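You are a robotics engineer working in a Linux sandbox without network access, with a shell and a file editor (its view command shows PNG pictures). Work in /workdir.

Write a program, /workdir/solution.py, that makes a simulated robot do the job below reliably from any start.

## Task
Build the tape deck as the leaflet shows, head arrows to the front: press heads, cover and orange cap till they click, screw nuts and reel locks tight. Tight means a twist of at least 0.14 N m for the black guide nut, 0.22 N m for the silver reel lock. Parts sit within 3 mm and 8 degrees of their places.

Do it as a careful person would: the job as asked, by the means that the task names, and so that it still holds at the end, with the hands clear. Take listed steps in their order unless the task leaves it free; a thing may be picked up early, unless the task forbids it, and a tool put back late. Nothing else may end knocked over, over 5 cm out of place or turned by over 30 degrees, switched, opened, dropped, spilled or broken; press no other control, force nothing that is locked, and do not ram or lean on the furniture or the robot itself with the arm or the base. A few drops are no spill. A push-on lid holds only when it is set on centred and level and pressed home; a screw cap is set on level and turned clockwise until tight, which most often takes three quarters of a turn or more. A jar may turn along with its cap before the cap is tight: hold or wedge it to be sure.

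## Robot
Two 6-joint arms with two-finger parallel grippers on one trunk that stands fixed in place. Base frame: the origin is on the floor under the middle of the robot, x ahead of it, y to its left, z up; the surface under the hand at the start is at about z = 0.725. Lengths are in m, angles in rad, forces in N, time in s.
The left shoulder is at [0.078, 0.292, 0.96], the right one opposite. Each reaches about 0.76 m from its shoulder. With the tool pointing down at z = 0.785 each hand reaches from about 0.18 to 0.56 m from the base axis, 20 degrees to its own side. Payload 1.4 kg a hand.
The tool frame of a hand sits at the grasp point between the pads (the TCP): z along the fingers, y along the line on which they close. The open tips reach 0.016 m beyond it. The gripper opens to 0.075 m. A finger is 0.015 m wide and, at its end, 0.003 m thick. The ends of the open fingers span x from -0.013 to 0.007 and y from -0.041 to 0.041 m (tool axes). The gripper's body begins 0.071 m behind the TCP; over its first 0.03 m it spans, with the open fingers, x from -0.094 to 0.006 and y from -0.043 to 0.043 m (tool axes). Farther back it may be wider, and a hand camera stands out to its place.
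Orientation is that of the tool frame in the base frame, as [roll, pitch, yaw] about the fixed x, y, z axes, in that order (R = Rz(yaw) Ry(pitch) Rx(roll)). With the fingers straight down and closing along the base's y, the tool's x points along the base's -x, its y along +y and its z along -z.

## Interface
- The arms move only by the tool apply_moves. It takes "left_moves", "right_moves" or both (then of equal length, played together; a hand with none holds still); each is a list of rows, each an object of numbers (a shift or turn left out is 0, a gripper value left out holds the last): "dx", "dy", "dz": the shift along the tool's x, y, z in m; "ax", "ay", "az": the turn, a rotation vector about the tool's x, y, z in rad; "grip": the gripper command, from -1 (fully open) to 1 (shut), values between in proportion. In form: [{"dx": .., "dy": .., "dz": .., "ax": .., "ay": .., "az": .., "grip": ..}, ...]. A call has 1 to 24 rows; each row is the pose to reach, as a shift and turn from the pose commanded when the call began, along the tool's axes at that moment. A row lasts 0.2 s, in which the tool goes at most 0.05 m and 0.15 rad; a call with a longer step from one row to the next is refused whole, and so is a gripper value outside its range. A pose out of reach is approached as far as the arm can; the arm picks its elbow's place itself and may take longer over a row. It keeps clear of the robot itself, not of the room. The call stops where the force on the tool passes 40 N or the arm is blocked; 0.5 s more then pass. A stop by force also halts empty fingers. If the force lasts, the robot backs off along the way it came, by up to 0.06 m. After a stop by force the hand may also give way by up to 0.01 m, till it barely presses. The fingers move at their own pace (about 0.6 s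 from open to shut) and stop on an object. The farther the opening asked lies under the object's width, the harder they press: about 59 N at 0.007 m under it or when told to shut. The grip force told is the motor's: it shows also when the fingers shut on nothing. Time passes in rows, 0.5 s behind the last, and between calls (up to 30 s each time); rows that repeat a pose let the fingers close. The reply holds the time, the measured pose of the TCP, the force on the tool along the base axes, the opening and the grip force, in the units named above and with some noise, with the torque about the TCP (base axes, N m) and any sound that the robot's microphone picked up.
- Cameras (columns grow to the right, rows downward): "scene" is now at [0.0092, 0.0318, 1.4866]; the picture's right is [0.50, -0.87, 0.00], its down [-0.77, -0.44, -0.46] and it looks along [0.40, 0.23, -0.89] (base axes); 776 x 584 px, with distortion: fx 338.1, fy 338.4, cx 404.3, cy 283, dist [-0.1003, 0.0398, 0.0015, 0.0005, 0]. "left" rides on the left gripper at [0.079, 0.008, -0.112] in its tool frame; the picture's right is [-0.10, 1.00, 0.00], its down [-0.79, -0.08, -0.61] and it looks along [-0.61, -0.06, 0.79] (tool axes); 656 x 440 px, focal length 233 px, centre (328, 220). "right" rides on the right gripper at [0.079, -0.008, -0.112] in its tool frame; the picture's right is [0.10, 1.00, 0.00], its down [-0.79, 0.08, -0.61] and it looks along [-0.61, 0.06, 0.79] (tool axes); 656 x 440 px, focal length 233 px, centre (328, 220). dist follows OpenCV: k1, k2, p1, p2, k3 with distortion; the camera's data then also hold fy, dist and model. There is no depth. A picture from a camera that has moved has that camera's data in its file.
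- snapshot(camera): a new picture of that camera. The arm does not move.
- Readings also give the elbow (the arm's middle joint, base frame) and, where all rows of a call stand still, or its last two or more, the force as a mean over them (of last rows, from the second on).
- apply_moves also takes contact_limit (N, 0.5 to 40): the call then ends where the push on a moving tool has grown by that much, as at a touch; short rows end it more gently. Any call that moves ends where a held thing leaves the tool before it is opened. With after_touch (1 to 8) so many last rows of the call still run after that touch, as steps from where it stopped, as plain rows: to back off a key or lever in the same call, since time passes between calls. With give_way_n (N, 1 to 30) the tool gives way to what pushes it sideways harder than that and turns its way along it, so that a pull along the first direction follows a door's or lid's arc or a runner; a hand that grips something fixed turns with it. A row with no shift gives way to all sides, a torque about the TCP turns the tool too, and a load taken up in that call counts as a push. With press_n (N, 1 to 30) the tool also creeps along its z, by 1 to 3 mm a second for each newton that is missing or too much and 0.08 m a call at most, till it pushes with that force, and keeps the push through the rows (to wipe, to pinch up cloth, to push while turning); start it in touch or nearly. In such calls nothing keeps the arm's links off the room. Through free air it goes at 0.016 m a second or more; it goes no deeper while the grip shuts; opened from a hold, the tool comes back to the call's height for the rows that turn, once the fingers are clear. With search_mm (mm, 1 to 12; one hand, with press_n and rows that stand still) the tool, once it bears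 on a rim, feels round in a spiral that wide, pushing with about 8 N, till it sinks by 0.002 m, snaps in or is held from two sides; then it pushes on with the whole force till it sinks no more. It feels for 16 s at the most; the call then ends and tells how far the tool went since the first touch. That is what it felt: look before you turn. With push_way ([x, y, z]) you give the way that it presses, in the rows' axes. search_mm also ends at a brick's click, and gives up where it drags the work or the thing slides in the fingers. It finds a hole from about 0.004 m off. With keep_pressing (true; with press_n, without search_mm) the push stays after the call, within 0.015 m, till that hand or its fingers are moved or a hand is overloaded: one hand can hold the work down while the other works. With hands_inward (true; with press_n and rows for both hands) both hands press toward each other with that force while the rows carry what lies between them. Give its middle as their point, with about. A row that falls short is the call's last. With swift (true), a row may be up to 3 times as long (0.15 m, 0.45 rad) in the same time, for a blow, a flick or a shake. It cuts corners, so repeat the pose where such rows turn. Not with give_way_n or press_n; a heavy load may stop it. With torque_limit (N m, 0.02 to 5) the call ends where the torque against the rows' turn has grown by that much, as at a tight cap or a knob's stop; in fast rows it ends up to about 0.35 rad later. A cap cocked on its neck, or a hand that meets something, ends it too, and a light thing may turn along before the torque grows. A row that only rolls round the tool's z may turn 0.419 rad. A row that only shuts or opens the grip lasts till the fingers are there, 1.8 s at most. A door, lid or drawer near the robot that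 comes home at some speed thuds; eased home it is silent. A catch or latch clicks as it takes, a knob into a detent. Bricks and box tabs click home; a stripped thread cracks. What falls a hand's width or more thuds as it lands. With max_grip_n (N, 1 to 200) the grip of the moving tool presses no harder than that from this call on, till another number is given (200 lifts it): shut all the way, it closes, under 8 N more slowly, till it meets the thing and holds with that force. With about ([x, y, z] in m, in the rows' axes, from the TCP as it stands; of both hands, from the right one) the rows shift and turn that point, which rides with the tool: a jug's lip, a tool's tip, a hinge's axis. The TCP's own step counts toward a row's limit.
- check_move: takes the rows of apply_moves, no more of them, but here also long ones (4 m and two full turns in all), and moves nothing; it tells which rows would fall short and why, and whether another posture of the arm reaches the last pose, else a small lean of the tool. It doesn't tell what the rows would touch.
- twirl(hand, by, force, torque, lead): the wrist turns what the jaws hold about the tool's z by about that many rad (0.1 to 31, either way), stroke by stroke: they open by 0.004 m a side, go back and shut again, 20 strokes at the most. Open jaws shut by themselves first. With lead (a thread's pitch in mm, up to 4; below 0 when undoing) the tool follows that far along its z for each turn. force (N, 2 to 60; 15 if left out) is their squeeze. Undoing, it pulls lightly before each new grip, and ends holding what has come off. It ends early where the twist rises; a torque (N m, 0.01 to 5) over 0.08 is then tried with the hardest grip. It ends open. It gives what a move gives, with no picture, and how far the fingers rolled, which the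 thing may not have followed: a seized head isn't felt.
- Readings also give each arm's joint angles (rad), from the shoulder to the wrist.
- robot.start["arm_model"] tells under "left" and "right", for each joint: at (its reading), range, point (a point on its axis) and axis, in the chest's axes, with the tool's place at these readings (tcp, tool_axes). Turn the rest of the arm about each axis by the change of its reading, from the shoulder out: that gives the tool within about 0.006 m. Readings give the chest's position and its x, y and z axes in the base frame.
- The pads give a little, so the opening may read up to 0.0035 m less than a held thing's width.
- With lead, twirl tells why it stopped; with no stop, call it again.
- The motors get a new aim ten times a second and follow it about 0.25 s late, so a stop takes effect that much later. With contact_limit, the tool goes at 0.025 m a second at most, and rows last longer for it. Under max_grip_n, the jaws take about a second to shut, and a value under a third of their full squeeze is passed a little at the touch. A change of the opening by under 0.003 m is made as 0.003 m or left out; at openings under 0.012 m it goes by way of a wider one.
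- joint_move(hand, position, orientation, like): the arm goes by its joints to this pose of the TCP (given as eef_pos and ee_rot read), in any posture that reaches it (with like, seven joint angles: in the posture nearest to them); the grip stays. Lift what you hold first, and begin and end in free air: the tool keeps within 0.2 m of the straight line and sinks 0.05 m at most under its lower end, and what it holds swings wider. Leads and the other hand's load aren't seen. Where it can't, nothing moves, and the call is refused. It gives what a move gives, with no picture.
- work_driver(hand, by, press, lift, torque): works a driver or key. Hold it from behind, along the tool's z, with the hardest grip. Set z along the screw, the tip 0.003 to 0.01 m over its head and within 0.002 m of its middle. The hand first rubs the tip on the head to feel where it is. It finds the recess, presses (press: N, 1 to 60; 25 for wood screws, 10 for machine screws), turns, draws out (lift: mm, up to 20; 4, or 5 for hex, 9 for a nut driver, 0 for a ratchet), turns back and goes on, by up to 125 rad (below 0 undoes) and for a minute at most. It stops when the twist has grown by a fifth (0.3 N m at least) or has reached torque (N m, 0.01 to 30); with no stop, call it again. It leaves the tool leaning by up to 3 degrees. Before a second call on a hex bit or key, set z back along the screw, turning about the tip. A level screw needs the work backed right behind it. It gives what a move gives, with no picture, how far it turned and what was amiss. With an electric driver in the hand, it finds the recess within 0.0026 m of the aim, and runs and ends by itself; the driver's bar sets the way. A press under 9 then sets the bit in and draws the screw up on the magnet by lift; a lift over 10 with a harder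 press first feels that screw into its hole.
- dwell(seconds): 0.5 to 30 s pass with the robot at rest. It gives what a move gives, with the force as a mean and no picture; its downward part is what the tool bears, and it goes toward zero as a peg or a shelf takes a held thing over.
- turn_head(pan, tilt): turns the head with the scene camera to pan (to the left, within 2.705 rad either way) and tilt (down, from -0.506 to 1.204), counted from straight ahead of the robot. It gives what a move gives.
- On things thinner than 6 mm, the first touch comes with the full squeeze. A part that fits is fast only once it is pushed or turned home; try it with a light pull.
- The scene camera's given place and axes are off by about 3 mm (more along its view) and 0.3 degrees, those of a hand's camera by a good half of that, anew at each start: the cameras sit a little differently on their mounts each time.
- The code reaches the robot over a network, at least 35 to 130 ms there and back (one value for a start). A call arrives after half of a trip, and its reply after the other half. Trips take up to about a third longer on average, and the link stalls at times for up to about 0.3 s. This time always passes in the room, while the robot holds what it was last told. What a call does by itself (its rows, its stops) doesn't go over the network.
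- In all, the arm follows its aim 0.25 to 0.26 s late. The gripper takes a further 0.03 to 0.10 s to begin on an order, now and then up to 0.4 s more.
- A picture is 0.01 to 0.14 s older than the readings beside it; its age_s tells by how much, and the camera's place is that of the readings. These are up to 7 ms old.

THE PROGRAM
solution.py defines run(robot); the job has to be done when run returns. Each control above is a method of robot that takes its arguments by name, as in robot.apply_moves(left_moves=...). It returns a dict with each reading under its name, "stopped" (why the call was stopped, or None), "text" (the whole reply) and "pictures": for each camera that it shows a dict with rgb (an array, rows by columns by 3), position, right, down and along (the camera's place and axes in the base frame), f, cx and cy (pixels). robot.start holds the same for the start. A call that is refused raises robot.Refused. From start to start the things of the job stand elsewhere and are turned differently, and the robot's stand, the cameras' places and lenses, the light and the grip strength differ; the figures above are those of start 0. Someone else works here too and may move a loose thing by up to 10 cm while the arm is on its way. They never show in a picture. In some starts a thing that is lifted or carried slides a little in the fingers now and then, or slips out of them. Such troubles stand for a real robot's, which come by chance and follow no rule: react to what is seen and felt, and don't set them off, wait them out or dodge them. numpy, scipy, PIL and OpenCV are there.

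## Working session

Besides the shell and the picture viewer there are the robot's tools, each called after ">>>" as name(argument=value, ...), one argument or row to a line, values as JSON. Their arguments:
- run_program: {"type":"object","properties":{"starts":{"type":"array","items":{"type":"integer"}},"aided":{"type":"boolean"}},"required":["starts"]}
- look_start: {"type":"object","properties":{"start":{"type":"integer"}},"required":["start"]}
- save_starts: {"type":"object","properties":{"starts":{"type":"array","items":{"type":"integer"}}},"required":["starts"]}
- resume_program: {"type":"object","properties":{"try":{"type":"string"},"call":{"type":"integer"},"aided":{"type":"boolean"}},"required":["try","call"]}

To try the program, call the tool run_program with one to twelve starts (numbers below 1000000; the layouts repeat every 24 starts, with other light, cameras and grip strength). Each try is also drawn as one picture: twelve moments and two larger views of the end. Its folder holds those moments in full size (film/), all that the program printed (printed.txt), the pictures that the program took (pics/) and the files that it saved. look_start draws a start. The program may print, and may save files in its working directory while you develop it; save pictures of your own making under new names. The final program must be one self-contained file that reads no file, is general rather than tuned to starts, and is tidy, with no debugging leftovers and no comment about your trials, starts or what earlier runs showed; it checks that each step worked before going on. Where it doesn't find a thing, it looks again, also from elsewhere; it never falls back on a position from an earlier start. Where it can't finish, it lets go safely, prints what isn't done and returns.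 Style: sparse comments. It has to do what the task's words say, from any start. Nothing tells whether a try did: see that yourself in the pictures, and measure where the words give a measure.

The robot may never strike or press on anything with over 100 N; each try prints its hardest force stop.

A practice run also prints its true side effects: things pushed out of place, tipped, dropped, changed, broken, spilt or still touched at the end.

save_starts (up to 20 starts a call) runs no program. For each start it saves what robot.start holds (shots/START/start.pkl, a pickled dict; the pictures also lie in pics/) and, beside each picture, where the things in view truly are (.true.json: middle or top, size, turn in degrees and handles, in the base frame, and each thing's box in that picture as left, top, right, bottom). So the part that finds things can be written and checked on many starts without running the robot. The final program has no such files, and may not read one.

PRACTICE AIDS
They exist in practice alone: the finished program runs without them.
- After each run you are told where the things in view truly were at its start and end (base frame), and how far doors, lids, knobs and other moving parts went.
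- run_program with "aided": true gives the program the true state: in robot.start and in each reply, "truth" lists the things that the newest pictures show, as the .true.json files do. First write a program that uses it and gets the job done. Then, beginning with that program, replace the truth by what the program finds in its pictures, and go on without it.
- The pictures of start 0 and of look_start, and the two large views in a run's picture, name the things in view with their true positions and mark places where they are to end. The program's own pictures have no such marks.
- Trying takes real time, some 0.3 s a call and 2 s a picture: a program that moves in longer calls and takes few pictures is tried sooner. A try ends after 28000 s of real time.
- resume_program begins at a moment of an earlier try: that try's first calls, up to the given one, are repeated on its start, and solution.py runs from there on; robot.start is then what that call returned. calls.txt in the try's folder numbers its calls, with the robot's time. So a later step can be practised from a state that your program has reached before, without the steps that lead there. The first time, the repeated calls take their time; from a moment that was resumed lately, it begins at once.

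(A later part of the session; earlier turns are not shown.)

View /workdir/v/a.png

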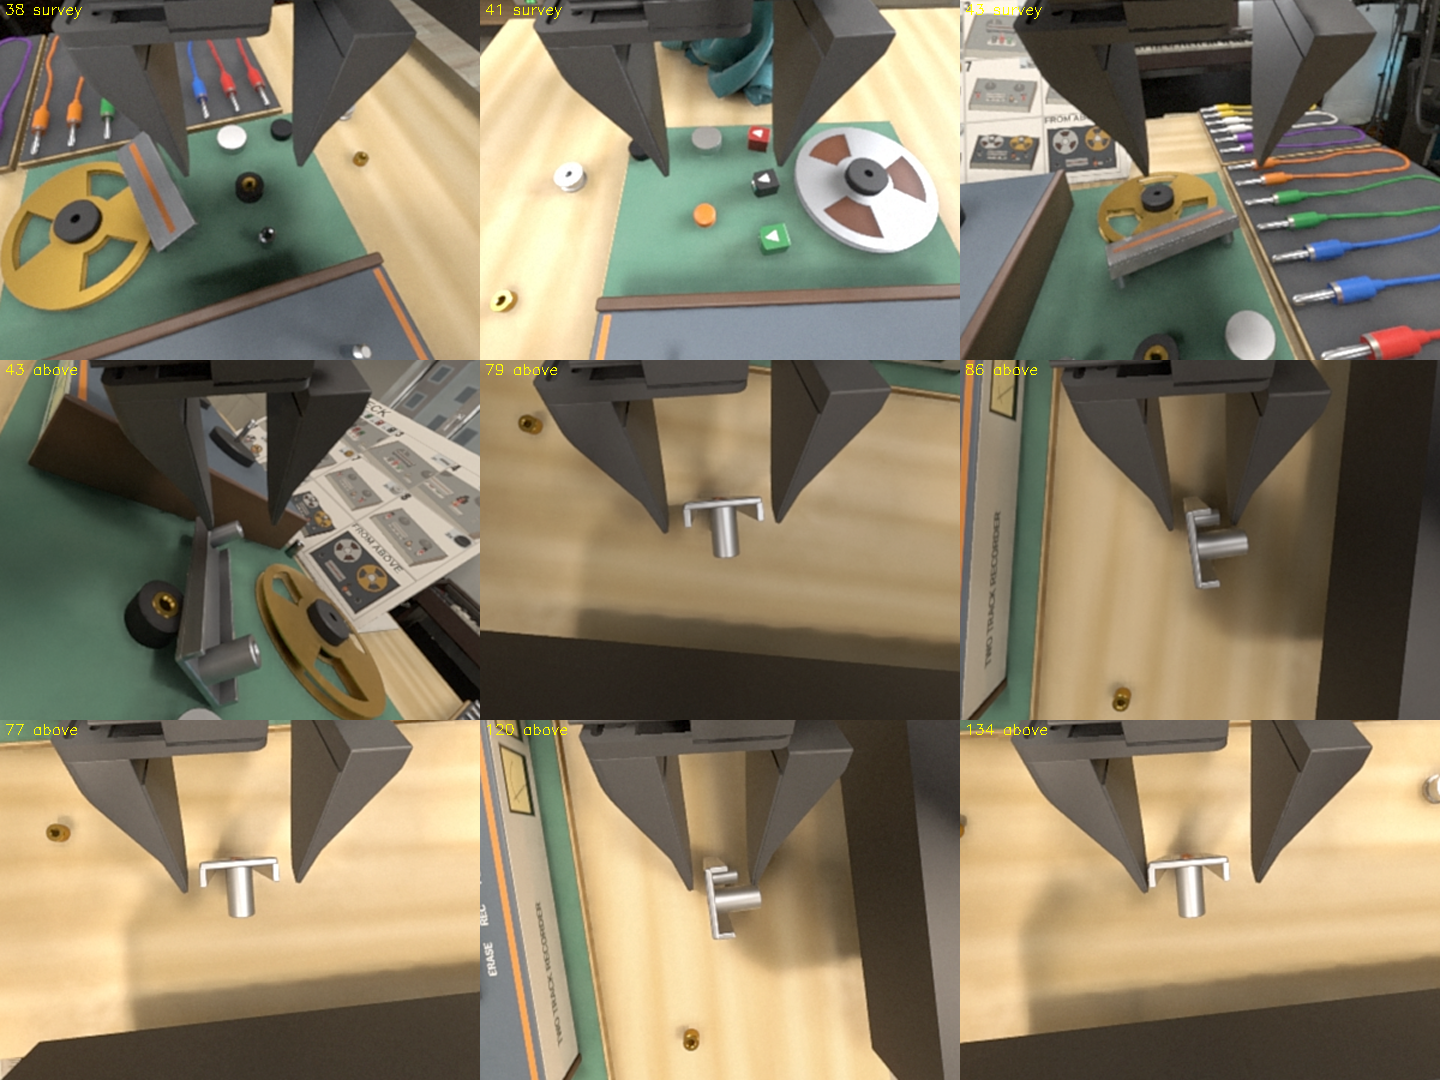

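```bash
cd /workdir && ls && wc -l src/*.py && cat src/60_job.py
```

```text
build.sh
cal.pkl
calib_data.py
core.py
dev
dm.py
dm2.py
dm3.py
geo.py
kfit.py
kin.py
mont.py
ortho.py
pics
runs
sfm.py
shots
solution.py
src
start0
t1.py
t2.py
tab.py
v
  137 src/10_base.py
  317 src/20_models.py
  181 src/30_vision.py
  195 src/35_search.py
  343 src/40_arm.py
  237 src/45_plan.py
  295 src/50_look.py
  395 src/60_job.py
 2100 total


# ---------------------------------------------------------------- the job

ATTEMPTS, SEARCHES = 9, 6  # for each step
PECKS = [(0, 0), (0, 0), (1.2, 0), (-1.2, 0), (0, 1.2), (0, -1.2)]
PRESENT = .27  # the score from which a part counts as seen on its pin
SPARE_TORQUE = .2  # the joints' friction shows in the torque reading, so that has to pass the leaflet's by this much


class Job(Workplace):
    def __init__(self, robot):
        super().__init__(robot)
        self.felt = None  # the step whose part has been felt to go on
        self.searches = 0

    def holds(self, part):
        return -4.5 < self.arm.opening - part.width(self.arm.pose) < (6 if part.kind.large else 2)

    def choose(self, step):
        if self.searches < SEARCHES and not any(part.kind is step.kind for part in self.loose()):
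            self.searches += 1
            self.survey([step.kind], self.lost.get(step.kind, self.arm.pose[:3, 3]))
        parts = [part for part in self.loose() if part.kind is step.kind]
        if not parts:
            raise Setback("it is not to be found")
        return min(parts, key=lambda part: norm(part.centre - self.seat(step)[:3, 3]) - 500 * (part.score > GOOD))

    def approach(self, step):
        """Brings the open hand above a part of the step's kind; gives the part, and where to take and put it."""
        part, looks = None, 0
        for _ in range(24):
            if part is None:
                part, looks = self.choose(step), 0
            planner = self.planner(part)
            plan = planner.holds(step)
            vantage = planner.vantage(plan[0].pose if plan else None)
            if vantage is None or looks and not plan:
                self.give_up(part)
                part = None
                continue
            way = twist(self.arm.pose, vantage)
            if looks and norm(way[:3]) < 20 + 10 * (looks - 1) and norm(way[3:]) < .4 + .2 * (looks - 1):
                return part, *plan
            self.arm.jaws = plan[0].opening if plan else 40
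            self.arm.travel(vantage, max(CRUISE, part.high + 70))
            self.arm.glide(vantage)
            self.go()
            self.arm.learn()
            if looks == 3:
                return part, *plan
            part, looks = self.inspect(part), looks + 1
        raise Setback("none is found that can be taken")

    def find_between_fingers(self, part, guess):
        """The part as the last picture shows it, unless the deck hides it."""
        if not self.view.shows(np.eye(4), part.centre[None], self.fixtures()).all():
            return part
        blockers = self.hand() + self.fixtures()
        part = refine(self.view, guess, blockers, self.footing(part)[2] - guess.low)
        if part.score < .1 or self.view.rate(part.kind.shape, part.pose[None], blockers)[1][0] < .3:
            raise Setback("it is not between the fingers")
        return part

    def straddle(self, part, take, touch):
        """Brings the open fingers round the part; a touch on the ground first tells their height."""
        arm, grip = self.arm, frame(-part.centre) @ take.pose
        tips = fingertips(take.pose, take.opening)
        ground = self.ground().top(tips).max()
        lowered = gripper(take.opening).at(lift(take.pose, ground - tips[:, 2].min()))
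        touch = touch and not part.kind.large and lowered.clearance(self.planner(part).things) > 3
        for k in range(4):
            wanted = frame(part.centre) @ grip
            arm.line(backed(wanted, 24), 12)
            arm.glide(backed(wanted, 24))
            if touch:
                part, touch = self.find_between_fingers(part, Part(part.kind, self.feel(ground) @ part.pose)), False
                continue
            arm.sink(24, 6, backed)
            self.look()
            arm.learn()
            part = self.find_between_fingers(part, part)
            miss = twist(arm.pose, frame(part.centre) @ grip)[:3] @ spin(heading_of(grip))[:3, :3]
            if (np.abs(miss - (0, 0, .4)) < (2.2, 3, 1.6 + .3 * k)).all():
                break
        return part

    def pick(self, part, take):
        """Shuts the fingers on the part and lifts it; tells whether they have come neither too high nor too low on it."""
        arm, grip = self.arm, frame(-part.centre) @ take.pose
        clear = max(fingertips(take.pose, take.opening)[:, 2].min() - part.low, 0)
        arm.jaws = take.opening
        arm.line(lift(take.pose, ABOVE))
        for k in range(4):
            part = self.straddle(part, Hold(frame(part.centre) @ grip, take.opening), k == 0)
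            arm.fingers(0)
            self.go(max_grip_n=200)
            tips = fingertips(arm.pose, arm.opening)[:, 2].min() - part.low
            firm = min(clear, 3.5) - 2.3 < tips < clear + 3.5
            if self.holds(part) and (firm or k >= 2):
                break
            arm.fingers(take.opening)
        else:
            raise Setback("the fingers do not get a good hold of it")
        self.forget(part)
        centred = frame((inv(grip)[1, 3] - put(inv(arm.pose), part.centre)[1]) * arm.pose[:3, 1]) @ part.pose
        self.held = Part(part.kind, inv(self.camera) @ centred)
        self.taken = self.held.pose
        self.look()
        self.watch_load((1.5, .6, .5))
        self.taken = self.held.pose
        arm.line(lift(arm.goal, 25), 10)
        return firm

    def release(self, opening, backwards=False):
        arm, self.held = self.arm, None
        arm.fingers(opening)
        arm.go()  # a hand that springs back as it lets go may be reported as stopped
        if backwards or abs(arm.goal[2, 1]) > .3:
            arm.line(arm.goal @ frame(-28 * UP), 7)
        arm.line(lift(arm.goal, np.clip(CRUISE + 30 - arm.goal[2, 3], 0, ABOVE)), 10)
        arm.wait(2)
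        self.go()

    def set_down(self, place=None):
        """Lowers the held part on to the table and lets go."""
        arm = self.arm
        place = place or self.planner().free_spot(pitch_of(arm.pose), arm.opening)
        if place.pose is None:
            raise Setback("there is no room to set it down")
        part = Part(self.held.kind, place.pose @ inv(arm.pose) @ self.load.pose)
        above = lift(place.pose, 25 + max(TABLE_Z - part.low, -1.5))
        arm.travel(lift(above, 20), CRUISE + 20)
        arm.glide(above)
        self.look()
        arm.learn()
        arm.glide(above)
        arm.sink(28.5, 4)
        self.go()
        part = self.load
        self.release(place.opening, backwards=True)
        self.lose(part.kind, part.centre)
        self.sightings.append(Part(part.kind, lift(part.pose, TABLE_Z - part.low), .7))

    def fetch(self, step):
        """Takes the step's part so that it can be set on its place, and gives the hold for that."""
        for _ in range(7):
            part, take, place, direct = self.approach(step)
            try:
                firm = self.pick(part, take)
            except Setback:
                self.doubt(part)
                self.failed.append(take.pose)
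                raise
            if not self.missing([part.kind]):
                self.lost.pop(part.kind, None)
            if direct and firm:
                return place
            self.set_down(None if direct else place)
        raise Setback("it does not come to stand upright")

    def line_up(self, step, turn, aside, shifts):
        """Steers the held part over its pin by sight."""
        arm, reach = self.arm, step.kind.radius if step.kind.turns else 0

        def wanted():
            return frame(aside) @ self.seat(step) @ spin(turn, (0, 0, step.pin + step.hover))

        for k in range(6):
            arm.glide(wanted() @ inv(self.load.pose) @ arm.pose)
            self.look()
            arm.learn()
            self.watch_load(shifts)
            miss = twist(self.load.pose, wanted())
            if norm(miss[:2]) + reach * abs(miss[5]) < (.45 if step.fixing == "click" else .7) + .08 * k and miss[2] < 3:
                break

    def depth(self, step):
        """How far the held part is on its pin."""
        return step.pin - self.offset(step)[2]

    def aim_at_depth(self, step, depth, pace):
        """Aims straight up or down, at where the held part would be so far on its pin."""
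        arm = self.arm
        arm.line(lift(arm.goal, arm.pose[2, 3] - arm.goal[2, 3] + self.depth(step) - depth), pace)

    def peck(self, step):
        self.arm.sink((7 if step.fixing else 10) - self.depth(step), 2.5)
        self.go()
        return self.depth(step)

    def click_home(self, step):
        """Presses harder and harder; tells whether the part has clicked."""
        arm = self.arm
        arm.heard = ""
        for force in (21, 27, 32):
            arm.press(self.load.centre, force)
            stopped = arm.go()
            if "snap" in arm.heard:
                return True
            if stopped or force > 25 and self.depth(step) < 1.5:
                break
        return False

    def start_thread(self, step):
        """Turns the part as far as the hand can go; tells whether it then holds against a light pull."""
        arm, foot = self.arm, self.seat(step)[:3, 3]
        headings = self.planner().free_headings(foot, step.kind.tips + 4, pitch_of(arm.pose), step.kind.size[0])
        span = np.clip(-arm.turn_to(headings[0]), 0, 3.3) if headings else 0
        arm.arc(foot, -span * UP, .14)
        self.aim_at_depth(step, -18, 4)
        arm.wait()
        if arm.go() or self.depth(step) > -7:
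            self.aim_at_depth(step, 0, 9)
            return True
        arm.arc(foot, span * UP, .14)
        self.go()
        return False

    def lower(self, step):
        """Takes the part down its pin; tells whether it has come to its seat."""
        self.arm.sink(self.arm.goal[2, 3] - self.arm.pose[2, 3] + self.offset(step)[2] + 4, 5)
        self.go()
        if self.offset(step)[2] > 3:
            self.arm.press(self.load.centre, 8)
            self.go()
        return self.offset(step)[2] < 3.5 and self.holds(self.load)

    def set_on(self, step, place):
        """Gets the held part on to its pin: lowered to its seat, clicked home, or started on its thread."""
        arm, kind = self.arm, step.kind
        turn = yaw_of(inv(self.seat(step)) @ place.pose @ inv(arm.pose) @ self.load.pose)
        if kind.turns:
            turn = min(kind.turns, key=lambda other: abs(wrap(other - turn)))
        arm.travel(lift(self.seat(step) @ spin(turn), 58 - step.seat[2, 3]) @ inv(self.load.pose) @ arm.pose, CRUISE)
        arm.wait(2)
        if self.look() < .4:
            raise Setback("the deck is not where it was")
        shifts = (.6, .4, .6)
        self.watch_load(shifts)
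        self.aim_at_depth(step, -step.hover - 8, 12)
        for aside in PECKS:
            self.line_up(step, turn, put(spin(heading_of(arm.pose)), (*aside, 0)), shifts)
            depth = self.peck(step)
            rested = inv(self.camera) @ lift(self.load.pose, depth)
            fix = {None: self.lower, "click": self.click_home, "screw": self.start_thread}[step.fixing]
            if depth > (-2.5 if step.fixing else 5.5) and fix(step):
                self.felt = step
                return
            self.aim_at_depth(step, -step.hover - 6, 8)
            arm.settle()
            if -7 < depth < 5.5 and not kind.large:
                self.held.pose, self.taken, shifts = rested, rested, (1.5, .5, .2)
        self.go()
        raise Setback("it does not go on")

    def tighten(self, step, foot):
        """Twists the part in growing steps; tells whether it has come to bear well over the leaflet's torque."""
        for turn in np.arange(1.5, 6, .6) * DEG:
            self.arm.arc(foot, -turn * UP, turn / 2.5)
            if self.arm.go(max_grip_n=200):
                break
            if self.arm.torque[2] > step.torque + SPARE_TORQUE:
                return True
        return False

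    def regrip(self, foot, heading, pitch, opening):
        """Lets go of a part on its thread, and takes it again from this heading."""
        arm = self.arm
        arm.fingers(opening)
        arm.settle()
        back = arm.turn_to(heading)
        arm.line(frame(foot) @ grasp_axis(4, heading - back, pitch), 8)
        arm.arc(foot, back * UP, .28)
        self.go(swift=True)
        arm.shake()
        arm.fingers(0)
        self.go(max_grip_n=25)

    def screw(self, step):
        arm, self.held = self.arm, None
        planner, foot, opening = self.planner(), self.seat(step)[:3, 3], step.kind.size[0] + 22
        runs = {pitch: planner.free_headings(foot, 4, pitch, opening) for pitch in PITCHES[PITCHES >= 0]}
        pitch = max(runs, key=lambda pitch: min(len(runs[pitch]), 20) - 6 * pitch)
        if len(runs[pitch]) < 4:
            raise Setback("there is no room to turn it")
        headings = runs[pitch][max(0, len(runs[pitch]) - 20) // 2:][:20]
        span, stiff = headings[-1] - headings[0], False
        for _ in range(int(10 * 2 * np.pi / span)):
            self.regrip(foot, headings[-1], pitch, opening)
            if not self.holds(Part(step.kind, self.seat(step))):
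                self.felt = None
                raise Setback("it has come off its thread")
            if stiff and self.tighten(step, foot):
                return self.release(opening)
            arm.goal = lift(arm.goal, -3)
            arm.arc(foot, arm.turn_to(headings[0]) * UP, .14)
            stiff = arm.go(torque_limit=.12, max_grip_n=25) or arm.torque[2] > .2
        raise Setback("it does not get tight")

    def finish(self, step):
        """Looks at the step's pin, and tells whether its part is there for good; one that sits amiss counts as loose."""
        self.look()
        part, kind, felt = self.sitting(step), step.kind, self.felt is step
        if step.fixing == "screw" and (felt or part.score > PRESENT):
            self.screw(step)
            return True
        if part.score < (GOOD if felt else PRESENT):
            return felt
        miss = twist(self.seat(step), part.pose)
        askew = min(abs(wrap(miss[5] - turn)) for turn in kind.turns) if kind.turns else 0
        if miss[2] < 3.5 and askew < 8 * DEG and (felt or step.fixing is None):
            return True
        self.sightings.append(Part(kind, part.pose))
        return False

    def mount(self, step):
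        self.felt = None
        place = self.fetch(step)
        self.set_on(step, place)
        if step.fixing == "screw":
            return self.screw(step)
        self.release(place.opening)
        if not self.finish(step):
            self.lose(step.kind, self.seat(step)[:3, 3])
            raise Setback("it does not sit on its place")

    def recover(self, step):
        """Gets the hand clear; what it still holds stays on its pin, or else goes on the table."""
        arm = self.arm
        arm.cancel()
        holding = self.held and self.holds(self.load)
        if holding and (self.depth(step) < 0 or norm(self.offset(step)[:2]) > 4):
            return self.set_down()
        if self.held:
            self.lose(step.kind, self.load.centre)
        self.release(arm.jaws or min(arm.opening + 15, 75))

    def resume(self, step):
        """After a setback: gets clear, and tells whether the step could be finished with a part already on its pin."""
        self.recover(step)
        for first in (True, False):
            overlook = self.planner().overlook(step)
            if overlook.pose is None:
                return False
            self.arm.jaws = overlook.opening
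            self.arm.travel(overlook.pose, CRUISE)
            self.arm.wait(2)
            if self.look() >= .4 or not first:
                return self.finish(step)
            self.orient()

    def persist(self, name, action):
        """Tries the action until it gets past its setbacks; it is told whether there has been one."""
        for attempt in range(ATTEMPTS):
            try:
                return action(attempt > 0)
            except Setback as setback:
                print(f"{name}: {setback}")
                for arm in self.arms:
                    arm.cancel()
        raise Setback(f"the {name} has failed {ATTEMPTS} times")

    def prepare(self, again):
        self.orient()
        self.feel_deck()
        if not (again and self.sightings):
            self.survey(KINDS)

    def carry_out(self, step):
        self.searches = 0
        self.persist(step.kind.name, lambda again: again and self.resume(step) or self.mount(step))

    def build(self):
        self.persist("first look", self.prepare)
        while self.todo:
            self.carry_out(self.todo[0])
            self.tick_off()

    def withdraw(self):
        if self.arm:
            if self.todo:
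                self.recover(self.todo[0])
            self.arm.park()
            self.go()


def run(robot):
    job = Job(robot)
    for stage in (job.build, job.withdraw):
        try:
            stage()
        except (Setback, robot.Refused) as trouble:
            print(f"Stopped: {trouble}")
    print("Not done: " + ", ".join(step.kind.name for step in job.todo) if job.todo else "The deck is built.")
```

```bash
cd /workdir && cat src/50_look.py src/45_plan.py
```

```text
# ---------------------------------------------------------------- what is where

GOOD = .45  # the score from which a part counts as recognised


class Workplace:
    """Keeps track of the deck, the loose parts and the part in the hand."""

    def __init__(self, robot):
        self.robot = robot
        self.arms = [Arm(robot, side) for side in ("left", "right")]
        self.arm = self.board = self.view = None
        self.todo, self.done = list(LEAFLET), []
        self.rig = DECK  # with the parts that are done
        self.sightings, self.mistakes = [], []
        self.failed = []  # poses of the tool at which it has not got hold of a part
        self.held = None  # the part in the fingers, in the camera's frame
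        self.taken = None  # its pose when that was last known well
        self.lost = {}  # where parts of a kind have left the fingers

    @property
    def deck(self):
        return self.arm.calibration.deck

    @property
    def camera(self):
        return self.arm.calibration.camera(self.arm.q)

    @property
    def load(self):
        return Part(self.held.kind, self.camera @ self.held.pose)

    def seat(self, step):
        return self.deck @ step.seat

    def offset(self, step):
        """Where the held part's foot is, from its place."""
        return self.load.pose[:3, 3] - self.seat(step)[:3, 3]

    def built(self):
        return sum((step.kind.shape.solids.at(self.seat(step)) for step in self.done), Solids())

    def hand(self):
        return gripper(self.arm.opening).at(self.arm.pose)

    def fixtures(self):
        return self.rig.solids.at(self.deck) + STAND.at(self.board) + BODY

    def ground(self):
        return TABLE + BOARD.solids.at(self.board)

    def needed(self, kind):
        return sum(step.kind is kind for step in self.todo) - bool(self.held and self.held.kind is kind)

    def loose(self):
        """The best sightings that agree with each other and with the leaflet's count."""
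        parts = []
        for part in sorted(self.sightings, key=lambda part: -part.merit):
            if (sum(other.kind is part.kind for other in parts) < self.needed(part.kind)
                    and not any(part.overlaps(other) for other in parts)):
                parts.append(part)
        return parts

    def missing(self, kinds):
        found = [part.kind for part in self.loose() if part.score > GOOD]
        return [kind for kind in kinds if found.count(kind) < self.needed(kind)]

    def forget(self, part):
        self.sightings = [other for other in self.sightings if not other.overlaps(part)]

    def lose(self, kind, point):
        """A part has left the fingers there; it is to be sought before doubtful sightings are followed up."""
        self.lost[kind] = point
        self.sightings = [part for part in self.sightings if part.kind is not kind or part.score > GOOD]

    def give_up(self, part):
        self.forget(part)
        self.mistakes.append(part)

    def doubt(self, part):
        """A sighting that has let the hand down twice is dropped."""
        if any(part.overlaps(other) for other in self.mistakes):
            self.forget(part)
        self.mistakes.append(part)

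    def tick_off(self):
        step = self.todo.pop(0)
        self.done.append(step)
        self.rig = self.rig.carrying(step.kind.shape.solids.at(step.seat))
        self.sightings = [part for part in self.sightings if norm((part.centre - self.seat(step)[:3, 3])[:2]) > 10]

    def planner(self, part=None):
        others = [other.solids for other in self.loose() if part is None or not other.overlaps(part)]
        return Planner(self, sum(others, self.fixtures()), part)

    def go(self, **options):
        stopped = self.arm.go(**options)
        if stopped:
            raise Setback(stopped)

    def glance(self):
        """The deck and the board as the scene camera sees them; the head turns if it has to."""
        for pan in (None, .5, 0, -.5):
            if pan is not None:
                self.robot.turn_head(pan=pan, tilt=1.)
            view = View(self.robot.snapshot(camera="scene")["pictures"]["scene"])
            deck = find_deck(view, self.rig)
            board = None if deck is None else find_board(view, deck)
            if board is not None:
                return deck, board
        raise Setback("the deck is not to be seen")

    def orient(self):
        """Finds the deck with the scene camera, and calibrates the nearer arm on it."""
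        for arm in self.arms:
            arm.park()
            arm.go()
        deck, board = self.glance()
        arm = self.arm = self.arm or self.arms[int(deck[1, 3] < 0)]
        self.board = spin(yaw_of(board), (*board[:2, 3], BOARD_Z))
        arm.calibration.deck = spin(yaw_of(deck), (*deck[:2, 3], DECK_Z))
        arm.calibration.forget()
        for k, (shift, heading) in enumerate([((-90, 0, 175), 0), ((-80, 60, 115), -50), ((-80, -60, 115), 50)]):
            arm.travel(frame(self.deck[:3, 3] + shift) @ tool_turn(heading * DEG, 10 * DEG), CRUISE)
            arm.wait(2)
            self.go()
            self.view = arm.snapshot()
            if k == 0:
                doubt = arm.calibration.doubt(arm.q)
                arm.calibration.saw(arm.q, lock_on(self.view, self.rig, self.deck, doubt, self.hand()))
                arm.calibration.forget()
                self.view.pose = self.camera
            if self.align() < .6:
                raise Setback("the hand's camera does not find the deck")
            if k == 0:
                slate = self.rig.faces["slate"][:, :3]
                slate = slate[self.view.shows(self.deck, slate, self.hand() + self.built())]
                arm.gain = SLATE / np.median(self.view.pick(self.view.rgb, self.deck, slate), axis=0)

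    def align(self):
        """Corrects the calibration by the deck in the last picture; gives the share of its edges that were found."""
        calibration, q, step = self.arm.calibration, self.arm.q, self.todo[0]
        cover = self.load if self.held else Part(step.kind, self.seat(step))
        doubt = calibration.doubt(q)
        fit = self.view.fit(self.rig, self.deck, doubt, self.hand() + cover.solids)
        surprise = twist(self.deck, fit.pose)
        if surprise @ np.linalg.solve(doubt, surprise) > 40:
            return 0
        if fit.share >= (.6 if fit.hits >= 40 else .7) and fit.hits >= 15:
            calibration.saw(q, fit)
            self.view.pose = self.camera
        return fit.share

    def look(self):
        self.go()
        self.view = self.arm.snapshot()
        return self.align()

    def feel(self, height):
        """Sinks after a glide until the fingertips rest on a surface of this height; gives the correction that makes."""
        arm = self.arm
        arm.sink(fingertips(arm.goal, arm.jaws)[:, 2].min() - height - 4, 7)
        arm.sink(11, 3)
        self.look()
        before, tips = arm.pose, fingertips(arm.pose, arm.opening)
        if abs(tips[:, 2].min() - height) < 5.5:
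            arm.calibration.touched(arm.q, tips[tips[:, 2].argmin()], height)
            self.view.pose = self.camera
        return arm.pose @ inv(before)

    def feel_deck(self):
        """A touch on the deck's bare middle tells how far the fingertips are from the camera."""
        above = frame(self.deck[:3, 3]) @ grasp_axis(20, 0, 20 * DEG)
        self.arm.jaws = 20
        self.arm.travel(above, CRUISE)
        self.arm.glide(above)
        self.feel(self.deck[2, 3])

    def footing(self, part):
        """The point that the part rests over."""
        ground = self.ground().top(part.centre[None])[0]
        return np.array([*part.centre[:2], ground if abs(ground - part.low) < 6 else part.low])

    def floor_plan(self):
        """A grid of points on whatever a part may lie on."""
        xs, ys = np.arange(180, 740, 3.), self.board[1, 3] + np.arange(-600, 600, 3.)
        grid = np.stack(np.meshgrid(xs, ys, 0), -1)[:, :, 0]
        tops = (self.ground() + self.rig.solids.at(self.deck)).top(grid.reshape(-1, 3))
        grid[..., 2] = tops.reshape(grid.shape[:2])
        return grid

    def may_lie(self, kind, spots):
        """Only a part that was lost above the deck may lie on it."""
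        lost = self.lost.get(kind, np.zeros(3))
        return (spots[:, 2] < BOARD_Z + 10) | (lost[2] > DECK_Z) & (norm((spots - lost)[:, :2]) < 200)

    def match(self, view, blockers, kind, spot, reach, fallen):
        """How a part of this kind fits in best near the spot; it counts as fallen only if that fits clearly better."""
        part = recognise(view, kind, spot, reach, blockers, kind.standing)
        if fallen and kind.fallen and part.score < .7:
            ledge = spot[2] > BOARD_Z + 5 or np.ptp(self.ground().top(spot + (kind.radius + reach) * circle(8))) > 5
            for turns, margin in ((kind.fallen, 1.12), (kind.leaning if ledge else [], 1.35)):
                other = recognise(view, kind, spot, reach, blockers, turns)
                part = other if other.score > margin * part.score else part
        if (self.ground() + self.rig.solids.at(self.deck)).distance(part.solids.points) < -5 - 5 * kind.large:
            part.score /= 2
        if spot[2] > BOARD_Z + 5:
            part.score *= min(1, 1.3 - transparency(view, part, self.deck, self.hand()))
        return part

    def scan(self, view, blockers, floor, kinds, thorough=False):
        blockers = sum((part.solids for part in self.loose() if thorough and part.score > GOOD), blockers)
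        for kind in kinds:
            for by_colour in (True, False)[:1 + thorough]:
                spots = likely_spots(view, kind, floor, blockers, by_colour)
                spots = spots[self.may_lie(kind, spots)]
                for spot in spots[:3 if kind.large and thorough else 5 if kind.turns or thorough else 9]:
                    part = self.match(view, blockers, kind, spot, max(12 if thorough else 7, kind.size[0] / 4.5), thorough)
                    if part.score > .25 and blockers.distance(part.centre[None]) > (0 if kind.large else 3):
                        part.score *= .6 ** sum(other.kind is kind and other.overlaps(part) for other in self.mistakes)
                        self.sightings.append(part)

    def survey(self, kinds, near=None):
        """Looks over the table, each time where least is known, until these kinds of parts are found."""
        floor, planner = self.floor_plan(), self.planner()
        cells = floor[::8, ::8].reshape(-1, 3) + 8 * UP
        unknown = np.exp(-(norm(cells - self.board[:3, 3]) / 480) ** 4) * (1 + (cells[:, 2] > BOARD_Z))
        if near is not None:
            unknown = .2 * unknown + np.exp(-(norm((cells - near)[:, :2]) / 130) ** 2)
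        unknown *= np.any([self.may_lie(kind, cells) for kind in kinds], axis=0)
        lookouts = list(planner.lookouts(self.board[:3, 3]))
        covers = np.array([planner.seen(T, cells, gripper(self.arm.opening).at(T) + self.fixtures())
                           * np.clip((400 - norm(cells - put(T, self.arm.calibration.lens()[:3, 3]))) / 80, 0, .9)
                           for T in lookouts])
        views = []
        for count in range(1, 15):
            k = (covers @ unknown).argmax()
            unknown = unknown * (1 - covers[k])
            covers[k] = 0
            self.arm.travel(lookouts[k], CRUISE)
            self.arm.wait(2)
            self.look()
            views.append((self.view, self.hand() + self.fixtures()))
            self.scan(*views[-1], floor, [kind for kind in KINDS if self.needed(kind)])
            while views and (near is not None or count >= 6):
                self.scan(*views.pop(), floor, self.missing(kinds), thorough=True)
            if not self.missing(kinds):
                break

    def inspect(self, part):
        """Replaces what was known of the part's surroundings by a close look; gives the part as it shows now."""
        self.look()
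        view, blockers = self.view, self.hand() + self.fixtures()
        blockers = sum((other.solids for other in self.loose() if not other.overlaps(part)), blockers)
        self.forget(part)
        spot, ray = self.footing(part), part.centre - view.pose[:3, 3]
        guesses = [self.match(view, blockers, kind, spot, 8, False)
                   for kind in KINDS if self.needed(kind) and kind is not part.kind]
        spots = [spot + ray * (level - spot[2]) / ray[2] for level in (TABLE_Z, BOARD_Z) if 5 < abs(level - spot[2]) < 20]
        spots = [spot] + [other for other in spots if abs(self.ground().top(other[None])[0] - other[2]) < 1]
        found = max((self.match(view, blockers, part.kind, spot, 12, True) for spot in spots), key=lambda guess: guess.score)
        if part.kind.large and part.score > GOOD > found.score:  # much of it may be hidden from here
            found = refine(view, part, blockers)
            found.score = min(found.score, part.score) * (found.score > GOOD)
        axis = found.pose[:3, 2]
        if axis @ part.pose[:3, 2] < -.9 and abs(axis @ ray) < .35 * norm(ray) and not part.kind.large:
            found = Part(part.kind, swing(found.pose, found.centre, np.pi * UP), found.score)  # its ends do not show
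        self.sightings = [other for other in self.sightings if other.kind is not part.kind or not other.overlaps(found)]
        self.sightings += [guess for guess in guesses + [found] if guess.score > .3]
        if found in self.loose():
            return found
        self.mistakes.append(part)
        self.scan(view, blockers, self.floor_plan(), [part.kind])

    def watch_load(self, shifts):
        """Finds the held part between the fingers; the doubts are along the heading, across it and upwards."""
        kind, blockers = self.held.kind, self.hand() + self.fixtures()
        turns = (.5, 2, 3) if kind.turns else (.5, 1, .01) if self.load.upright else (.5, 2, 2)
        doubt, guesses = spread(shifts, turns, heading_of(self.arm.pose)), []
        for slide in (0, 4.5, -4.5, -9):
            pose = self.view.fit(kind.shape, lift(self.camera @ self.taken, slide), doubt, blockers, (4, 3, 2, 2)).pose
            score = self.view.score(kind.shape, pose[None], blockers)[0]
            guesses.append(Part(kind, inv(self.camera) @ pose, score / (1.5 if slide else 1)))
        self.held = max(guesses, key=lambda guess: guess.score)

    def sitting(self, step):
        """The step's part as it shows on its pin in the last picture."""
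        blockers, kind = self.hand() + self.built(), step.kind
        poses = np.array([self.seat(step) @ spin(turn, (0, 0, height))
                          for height in np.arange(0, step.pin) for turn in ((0, np.pi) if kind.turns else [0])])
        pose = poses[self.view.score(kind.shape, poses, blockers).argmax()]
        doubt = spread((.4, .4, 2), (.5, .5, 2 if kind.turns else .01))
        pose = self.view.fit(kind.shape, pose, doubt, blockers, (3, 2)).pose
        return Part(kind, pose, self.view.score(kind.shape, pose[None], blockers)[0])


# ---------------------------------------------------------------- planning

CRUISE = 880.  # the TCP's height on its way
ABOVE = 45.  # how far above its grip the hand looks at a part
HEADINGS = np.arange(0, 360, 15) * DEG
PITCHES = np.arange(-45, 51, 5) * DEG
SLACKS = 0, 3, 6  # by how much the hand may come nearer to things if there is no other way


def grasp(centre, low, heading, pitch):
    """The tool aims at the centre, with the lowest corner of its fingertips at the height low."""
    depth = (centre[2] - low - 7.5 * abs(np.sin(pitch))) / np.cos(pitch)
    return frame(centre) @ tool_turn(heading, pitch) @ frame((0, 0, depth - 16))


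def grasp_axis(low, heading, pitch):
    """A grasp of something that stands on the origin."""
    return grasp((low + 6 * np.cos(pitch) + 7.5 * abs(np.sin(pitch))) * UP, low, heading, pitch)


def cover_grips(side, *pitches):
    """The tool in the cover's frame: across its width from the top or from below, or pinching a long edge."""
    ways = [(heading, pitch * DEG) for heading in (0, np.pi) for pitch in pitches or range(-40, 51, 10)]
    if side == "edge":
        return [rolled(-90) @ grasp(np.array([along, -22, 16]), 8, *way) for along in (0, -15, 15) for way in ways]
    return [grasp_axis(COVER.tips, *way) if side == "top" else rolled(180) @ grasp_axis(-26.5, *way) for way in ways]


class Hold:
    """A pose of the tool, how wide its fingers are to open there, and how awkward that is."""

    def __init__(self, pose=None, opening=0., cost=np.inf):
        self.pose, self.opening, self.cost = pose, opening, cost


class Planner:
    """Chooses holds that the arm reaches with room to spare, and from which its camera sees the work."""

    def __init__(self, place, things, part):
        self.arm, self.view, self.rig, self.deck = place.arm, place.view, place.rig, place.deck
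        self.ground, self.failed = place.ground(), place.failed
        self.things, self.part, self.slack = things, part, 0

    def strain(self, T, rise=30.):
        q, lifted = (self.arm.calibration.reading(lift(T, height)) for height in (0, rise))
        room = min(leeway(q), leeway(lifted) + .06)
        return 3 / room + 4 * abs(q[5]) + 10 * abs(q[4]) + 3 * norm(q - self.arm.q) if room > .06 else np.inf

    def risk(self, T, opening):
        hand = (gripper(opening) + CAMERA_BOX).at(T)
        gaps = np.array([hand.at(frame(4 * UP)).clearance(self.ground), hand.clearance(self.things) + self.slack])
        return (40 / gaps).sum() if gaps.min() > 1.5 else np.inf

    def seen(self, T, points, blockers):
        return self.view.moved(T @ self.arm.calibration.lens()).shows(np.eye(4), points, blockers)

    def part_unseen(self, T):
        points = self.part.centre + self.part.kind.size.min() / 3 * circle(6)
        return 60 * (~self.seen(lift(T, ABOVE), points, self.things)).mean()

    def drawback(self, T):
        """What speaks against taking the part from here: a poor view, or that it has failed before."""
        steps = [twist(T, other) for other in self.failed]
        return self.part_unseen(T) + 50 * sum(norm(step[:3]) < 25 and norm(step[3:]) < .35 for step in steps)

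    def vantage(self, T):
        """From where to look at the part before taking it with the tool at T, if that is known; None if out of reach."""
        if T is not None and self.part_unseen(T) <= 15:
            return lift(T, ABOVE)
        turn = tool_turn(self.arm.bearing(self.part.centre), 0) if T is None else T
        over = frame((*self.part.centre[:2], max(self.part.centre[2], self.part.high - 14)))
        poses = [over @ tool_turn(heading, pitch) for heading in HEADINGS for pitch in PITCHES]
        costs = [self.strain(A, ABOVE) for A in poses]
        costs = [cost + 5 * self.part_unseen(A) + self.risk(lift(A, ABOVE), 40) + 20 * norm(twist(turn, A)[3:])
                 if cost < np.inf else cost for cost, A in zip(costs, poses)]
        return lift(poses[np.argmin(costs)], ABOVE) if min(costs) < np.inf else None

    def deck_unseen(self, step, T):
        points, T = put(self.deck, self.rig.edges[::4, :3]), lift(T, 20)
        blockers = gripper(25).at(T) + step.kind.shape.solids.at(lift(self.deck @ step.seat, step.pin))
        return 600 / (self.seen(T, points[norm(points - T[:3, 3]) < 200], blockers).sum() + 5)

    def hindrance(self, step, T):
        """What speaks against setting a part on from here: a poor view, or no room to start a thread."""
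        turned = [swing(T, put(self.deck, step.seat[:3, 3]), -turn * UP) for turn in (.5, 1, 1.5) if step.fixing == "screw"]
        return self.deck_unseen(step, T) + 25 * sum(self.strain(A, 0) + self.risk(A, step.kind.size[0]) > 80 for A in turned)

    def best(self, poses, width, objection=None):
        best = Hold()
        for strain, T in sorted(((self.strain(T), T) for T in poses), key=lambda pair: pair[0]):
            if strain >= best.cost - 15:
                break
            strain += objection(T) if objection else 0
            for margin in (18, 12, 7):
                if strain + 120 / margin < best.cost - 8:
                    cost = strain + 120 / margin + self.risk(T, width + margin)
                    if cost < best.cost:
                        best = Hold(T, width + margin, cost)
        return best

    def direct(self, step):
        """Holds that take the upright part and set it on its place."""
        kind, seat = step.kind, self.deck @ step.seat
        turns = [spin(turn) for turn in kind.turns or HEADINGS]
        sides = {0: 0}
        if kind.turns == [0]:
            sides = {90: 0, -90: 0, 0: 25, 180: 25}
        shifts = {(0, 0, 0): 0, (0, 0, 4): 20, (3.5, 0, 7): 80}
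        grips = [(abs(pitch) / DEG + sides[side] + shifts[shift], spin(side * DEG) @ frame(shift) @ grasp_axis(kind.tips, 0, pitch))
                 for pitch in PITCHES[PITCHES > -.3] for shift in shifts for side in sides
                 if kind.tips + shift[2] < kind.size[2] - 3]
        best = np.inf, None, None
        for extra, grip in sorted(grips, key=lambda pair: pair[0]):
            if extra + 60 < best[0]:
                width = self.part.width(self.part.pose @ grip)
                take = self.best([self.part.pose @ turn @ grip for turn in turns], width, self.drawback)
                if extra + take.cost + 30 < best[0]:
                    place = self.best([seat @ turn @ grip for turn in turns], width, partial(self.hindrance, step))
                    if extra + take.cost + place.cost < best[0]:
                        best = extra + take.cost + place.cost, take, place
        return best[1:]

    def free_spots(self):
        """Poses on the table where a part can be set down."""
        spots = corners((245, 295), np.arange(-300, 301, 50), [TABLE_Z]) + self.arm.linkage.base * (0, 1, 0)
        room = np.array([self.things.distance(spot[None] + 12 * UP) for spot in spots])
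        return [spin(heading, spot) for spot in spots[room > min(75, .8 * room.max())] for heading in HEADINGS[::2]]

    def free_spot(self, pitch, width):
        grip = grasp_axis(2, 0, np.clip(pitch, *PITCHES[[0, -1]]))
        return self.best([spot @ grip for spot in self.free_spots()], width)

    def transfer(self, grips, targets):
        """The best holds that take the cover with one of the grips and set it down in one of the poses."""
        best, options = (np.inf, None, None), []
        leans = {0, 3.3 * self.slack * DEG, -3.3 * self.slack * DEG}  # the squeeze turns it by so much
        for grip in grips:
            width = self.part.width(self.part.pose @ grip)
            takes = [self.part.pose @ spin(turn) @ swing(grip, put(grip, 8 * UP), (lean, 0, 0))
                     for turn in COVER.turns for lean in leans]
            takes = [T for T in takes if T[2, 2] < -.5 and abs(T[2, 1]) < .87]
            options.append((self.best(takes, width, self.drawback), grip, width))
        for take, grip, width in sorted(options, key=lambda option: option[0].cost):
            if take.cost + 25 < best[0]:
                place = self.best([T for T in np.reshape(targets, (-1, 4, 4)) @ grip if T[2, 2] < -.4], width)
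                if take.cost + place.cost < best[0]:
                    best = take.cost + place.cost, take, place
        return best[1:]

    def lodgings(self, turn, onward):
        """Poses for the cover on the table, turned like this (in degrees), from which one of the onward grips takes it."""
        poses = np.array(self.free_spots()) @ resting(COVER, frame(turn=np.array(turn) * DEG), np.zeros(3))
        return [T for T in poses if self.best([A for A in T @ onward if A[2, 2] < -.6], 38).cost < 45]

    def turn_cover(self):
        """A fallen cover is stood on its end, and from there on its legs; else it is brought out into the open."""
        ends = [T for tip in (87, -87) for T in self.lodgings((0, tip, 0), cover_grips("top", 40, 50))]
        ways = [(cover_grips("below") + cover_grips("edge"), ends),
                (cover_grips("below"), self.lodgings((180, 0, 0), cover_grips("below", 40))),
                (cover_grips("edge"), self.lodgings((48, 0, 0), cover_grips("edge", 40)))]
        upright = cover_grips("top"), self.lodgings((0, 0, 0), cover_grips("top", 20))
        if abs(self.part.pose[2, 0]) > .8 or tilt_of(self.part.pose) < 38 * DEG:
            ways.insert(0, upright)
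        elif self.slack == SLACKS[-1]:
            ways.append(upright)
        return next((holds for holds in (self.transfer(*way) for way in ways) if holds[0]), (None, None))

    def by_table(self):
        """Holds that take the part and set it down on the table, more upright than it was."""
        part, axis = self.part, self.part.pose[:3, 2]
        tilt = tilt_of(part.pose)
        if np.sin(tilt) > .3:
            headings = np.arctan2(axis[1], axis[0]) + HEADINGS[::6]
        else:
            headings = yaw_of(part.pose) + HEADINGS[::6 if part.kind.turns else 1]
        wanted = np.pi / 2 if tilt > 150 * DEG else 0
        toppling = np.arctan2(*part.kind.size[[0, 2]])
        spots = [self.free_spot(pitch, part.kind.size[0]) for pitch in PITCHES]
        best = np.inf, None, None
        for heading in headings:
            for pitch in PITCHES:
                for raised in (0, 4, 8):
                    low = max(part.low + 1.5, part.centre[2] - 13) + raised
                    T = grasp(part.centre + max(0, low + 8 - part.centre[2]) * UP, low, heading, pitch)
                    tilts = np.array([tilt_of(tool_turn(0, then) @ inv(T) @ part.pose) for then in PITCHES])
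                    misses = np.minimum(tilts, np.pi - tilts) if part.kind.reversible else np.abs(tilts - wanted)
                    costs = 300 * np.minimum(misses / toppling, 1) ** 2 + [spot.cost for spot in spots] + 8 * raised
                    if costs.min() + 25 < best[0] and part.width(T) < 55 and low < part.centre[2] + 3:
                        take = self.best([T], part.width(T), self.drawback)
                        if costs.min() + take.cost < best[0]:
                            best = costs.min() + take.cost, take, spots[costs.argmin()]
        return best[1:]

    def holds(self, step):
        """Where to take the part, where to put it, and whether that is its place; None if there is no way."""
        part, tilt = self.part, tilt_of(self.part.pose) / DEG
        for self.slack in SLACKS:
            take, place = self.direct(step) if tilt < (38 if part.kind.large else 10) else (None, None)
            if take and part.upright and self.seen(take.pose, part.centre[None], self.things).all():
                return take, place, True
            if take:
                return take, self.free_spot(pitch_of(inv(part.pose) @ take.pose), part.width(take.pose)), False
            if part.kind is COVER or not part.kind.large:
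                take, place = self.turn_cover() if part.kind is COVER else self.by_table()
            if take:
                return take, place, False

    def overlook(self, step):
        """From where to look at a step's place."""
        seat = self.deck @ step.seat
        rim = put(seat, step.kind.size[1] / 2 * circle(8) + step.kind.middle)
        poses = [frame(seat[:3, 3]) @ grasp_axis(step.kind.tips + height, heading, pitch) for height in (ABOVE, 2 * ABOVE)
                 for heading in HEADINGS[::2] for pitch in PITCHES[PITCHES >= 0][::2]]
        return self.best(poses, step.kind.size[:2].min(), lambda T: self.deck_unseen(step, T) + .2 * (T[2, 3] - seat[2, 3])
                         + 80 * (~self.seen(T, rim, self.things)).mean())

    def free_headings(self, foot, low, pitch, opening):
        """The longest run of headings, counter-clockwise, through which the hand can turn about an upright axis."""
        runs = [[]]
        for heading in self.arm.bearing(foot) + np.arange(-130, 131, 10) * DEG:
            T = frame(foot) @ grasp_axis(low, heading, pitch)
            if self.strain(T, 0) + self.risk(T, opening) < 80:
                runs[-1].append(heading)
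            else:
                runs.append([])
        return max(runs, key=len)

    def lookouts(self, middle):
        for point in corners((250, 360, 470, 580), middle[1] + np.arange(-450, 451, 75), [CRUISE]):
            for turn in (-1.2, -.6, 0, .6, 1.2):
                for pitch in (0, .25, .5, .7):
                    T = frame(point) @ tool_turn(self.arm.bearing(point) + turn, pitch)
                    if self.strain(T, 0) + self.risk(T, 75) < 45:
                        yield T
                        break
```

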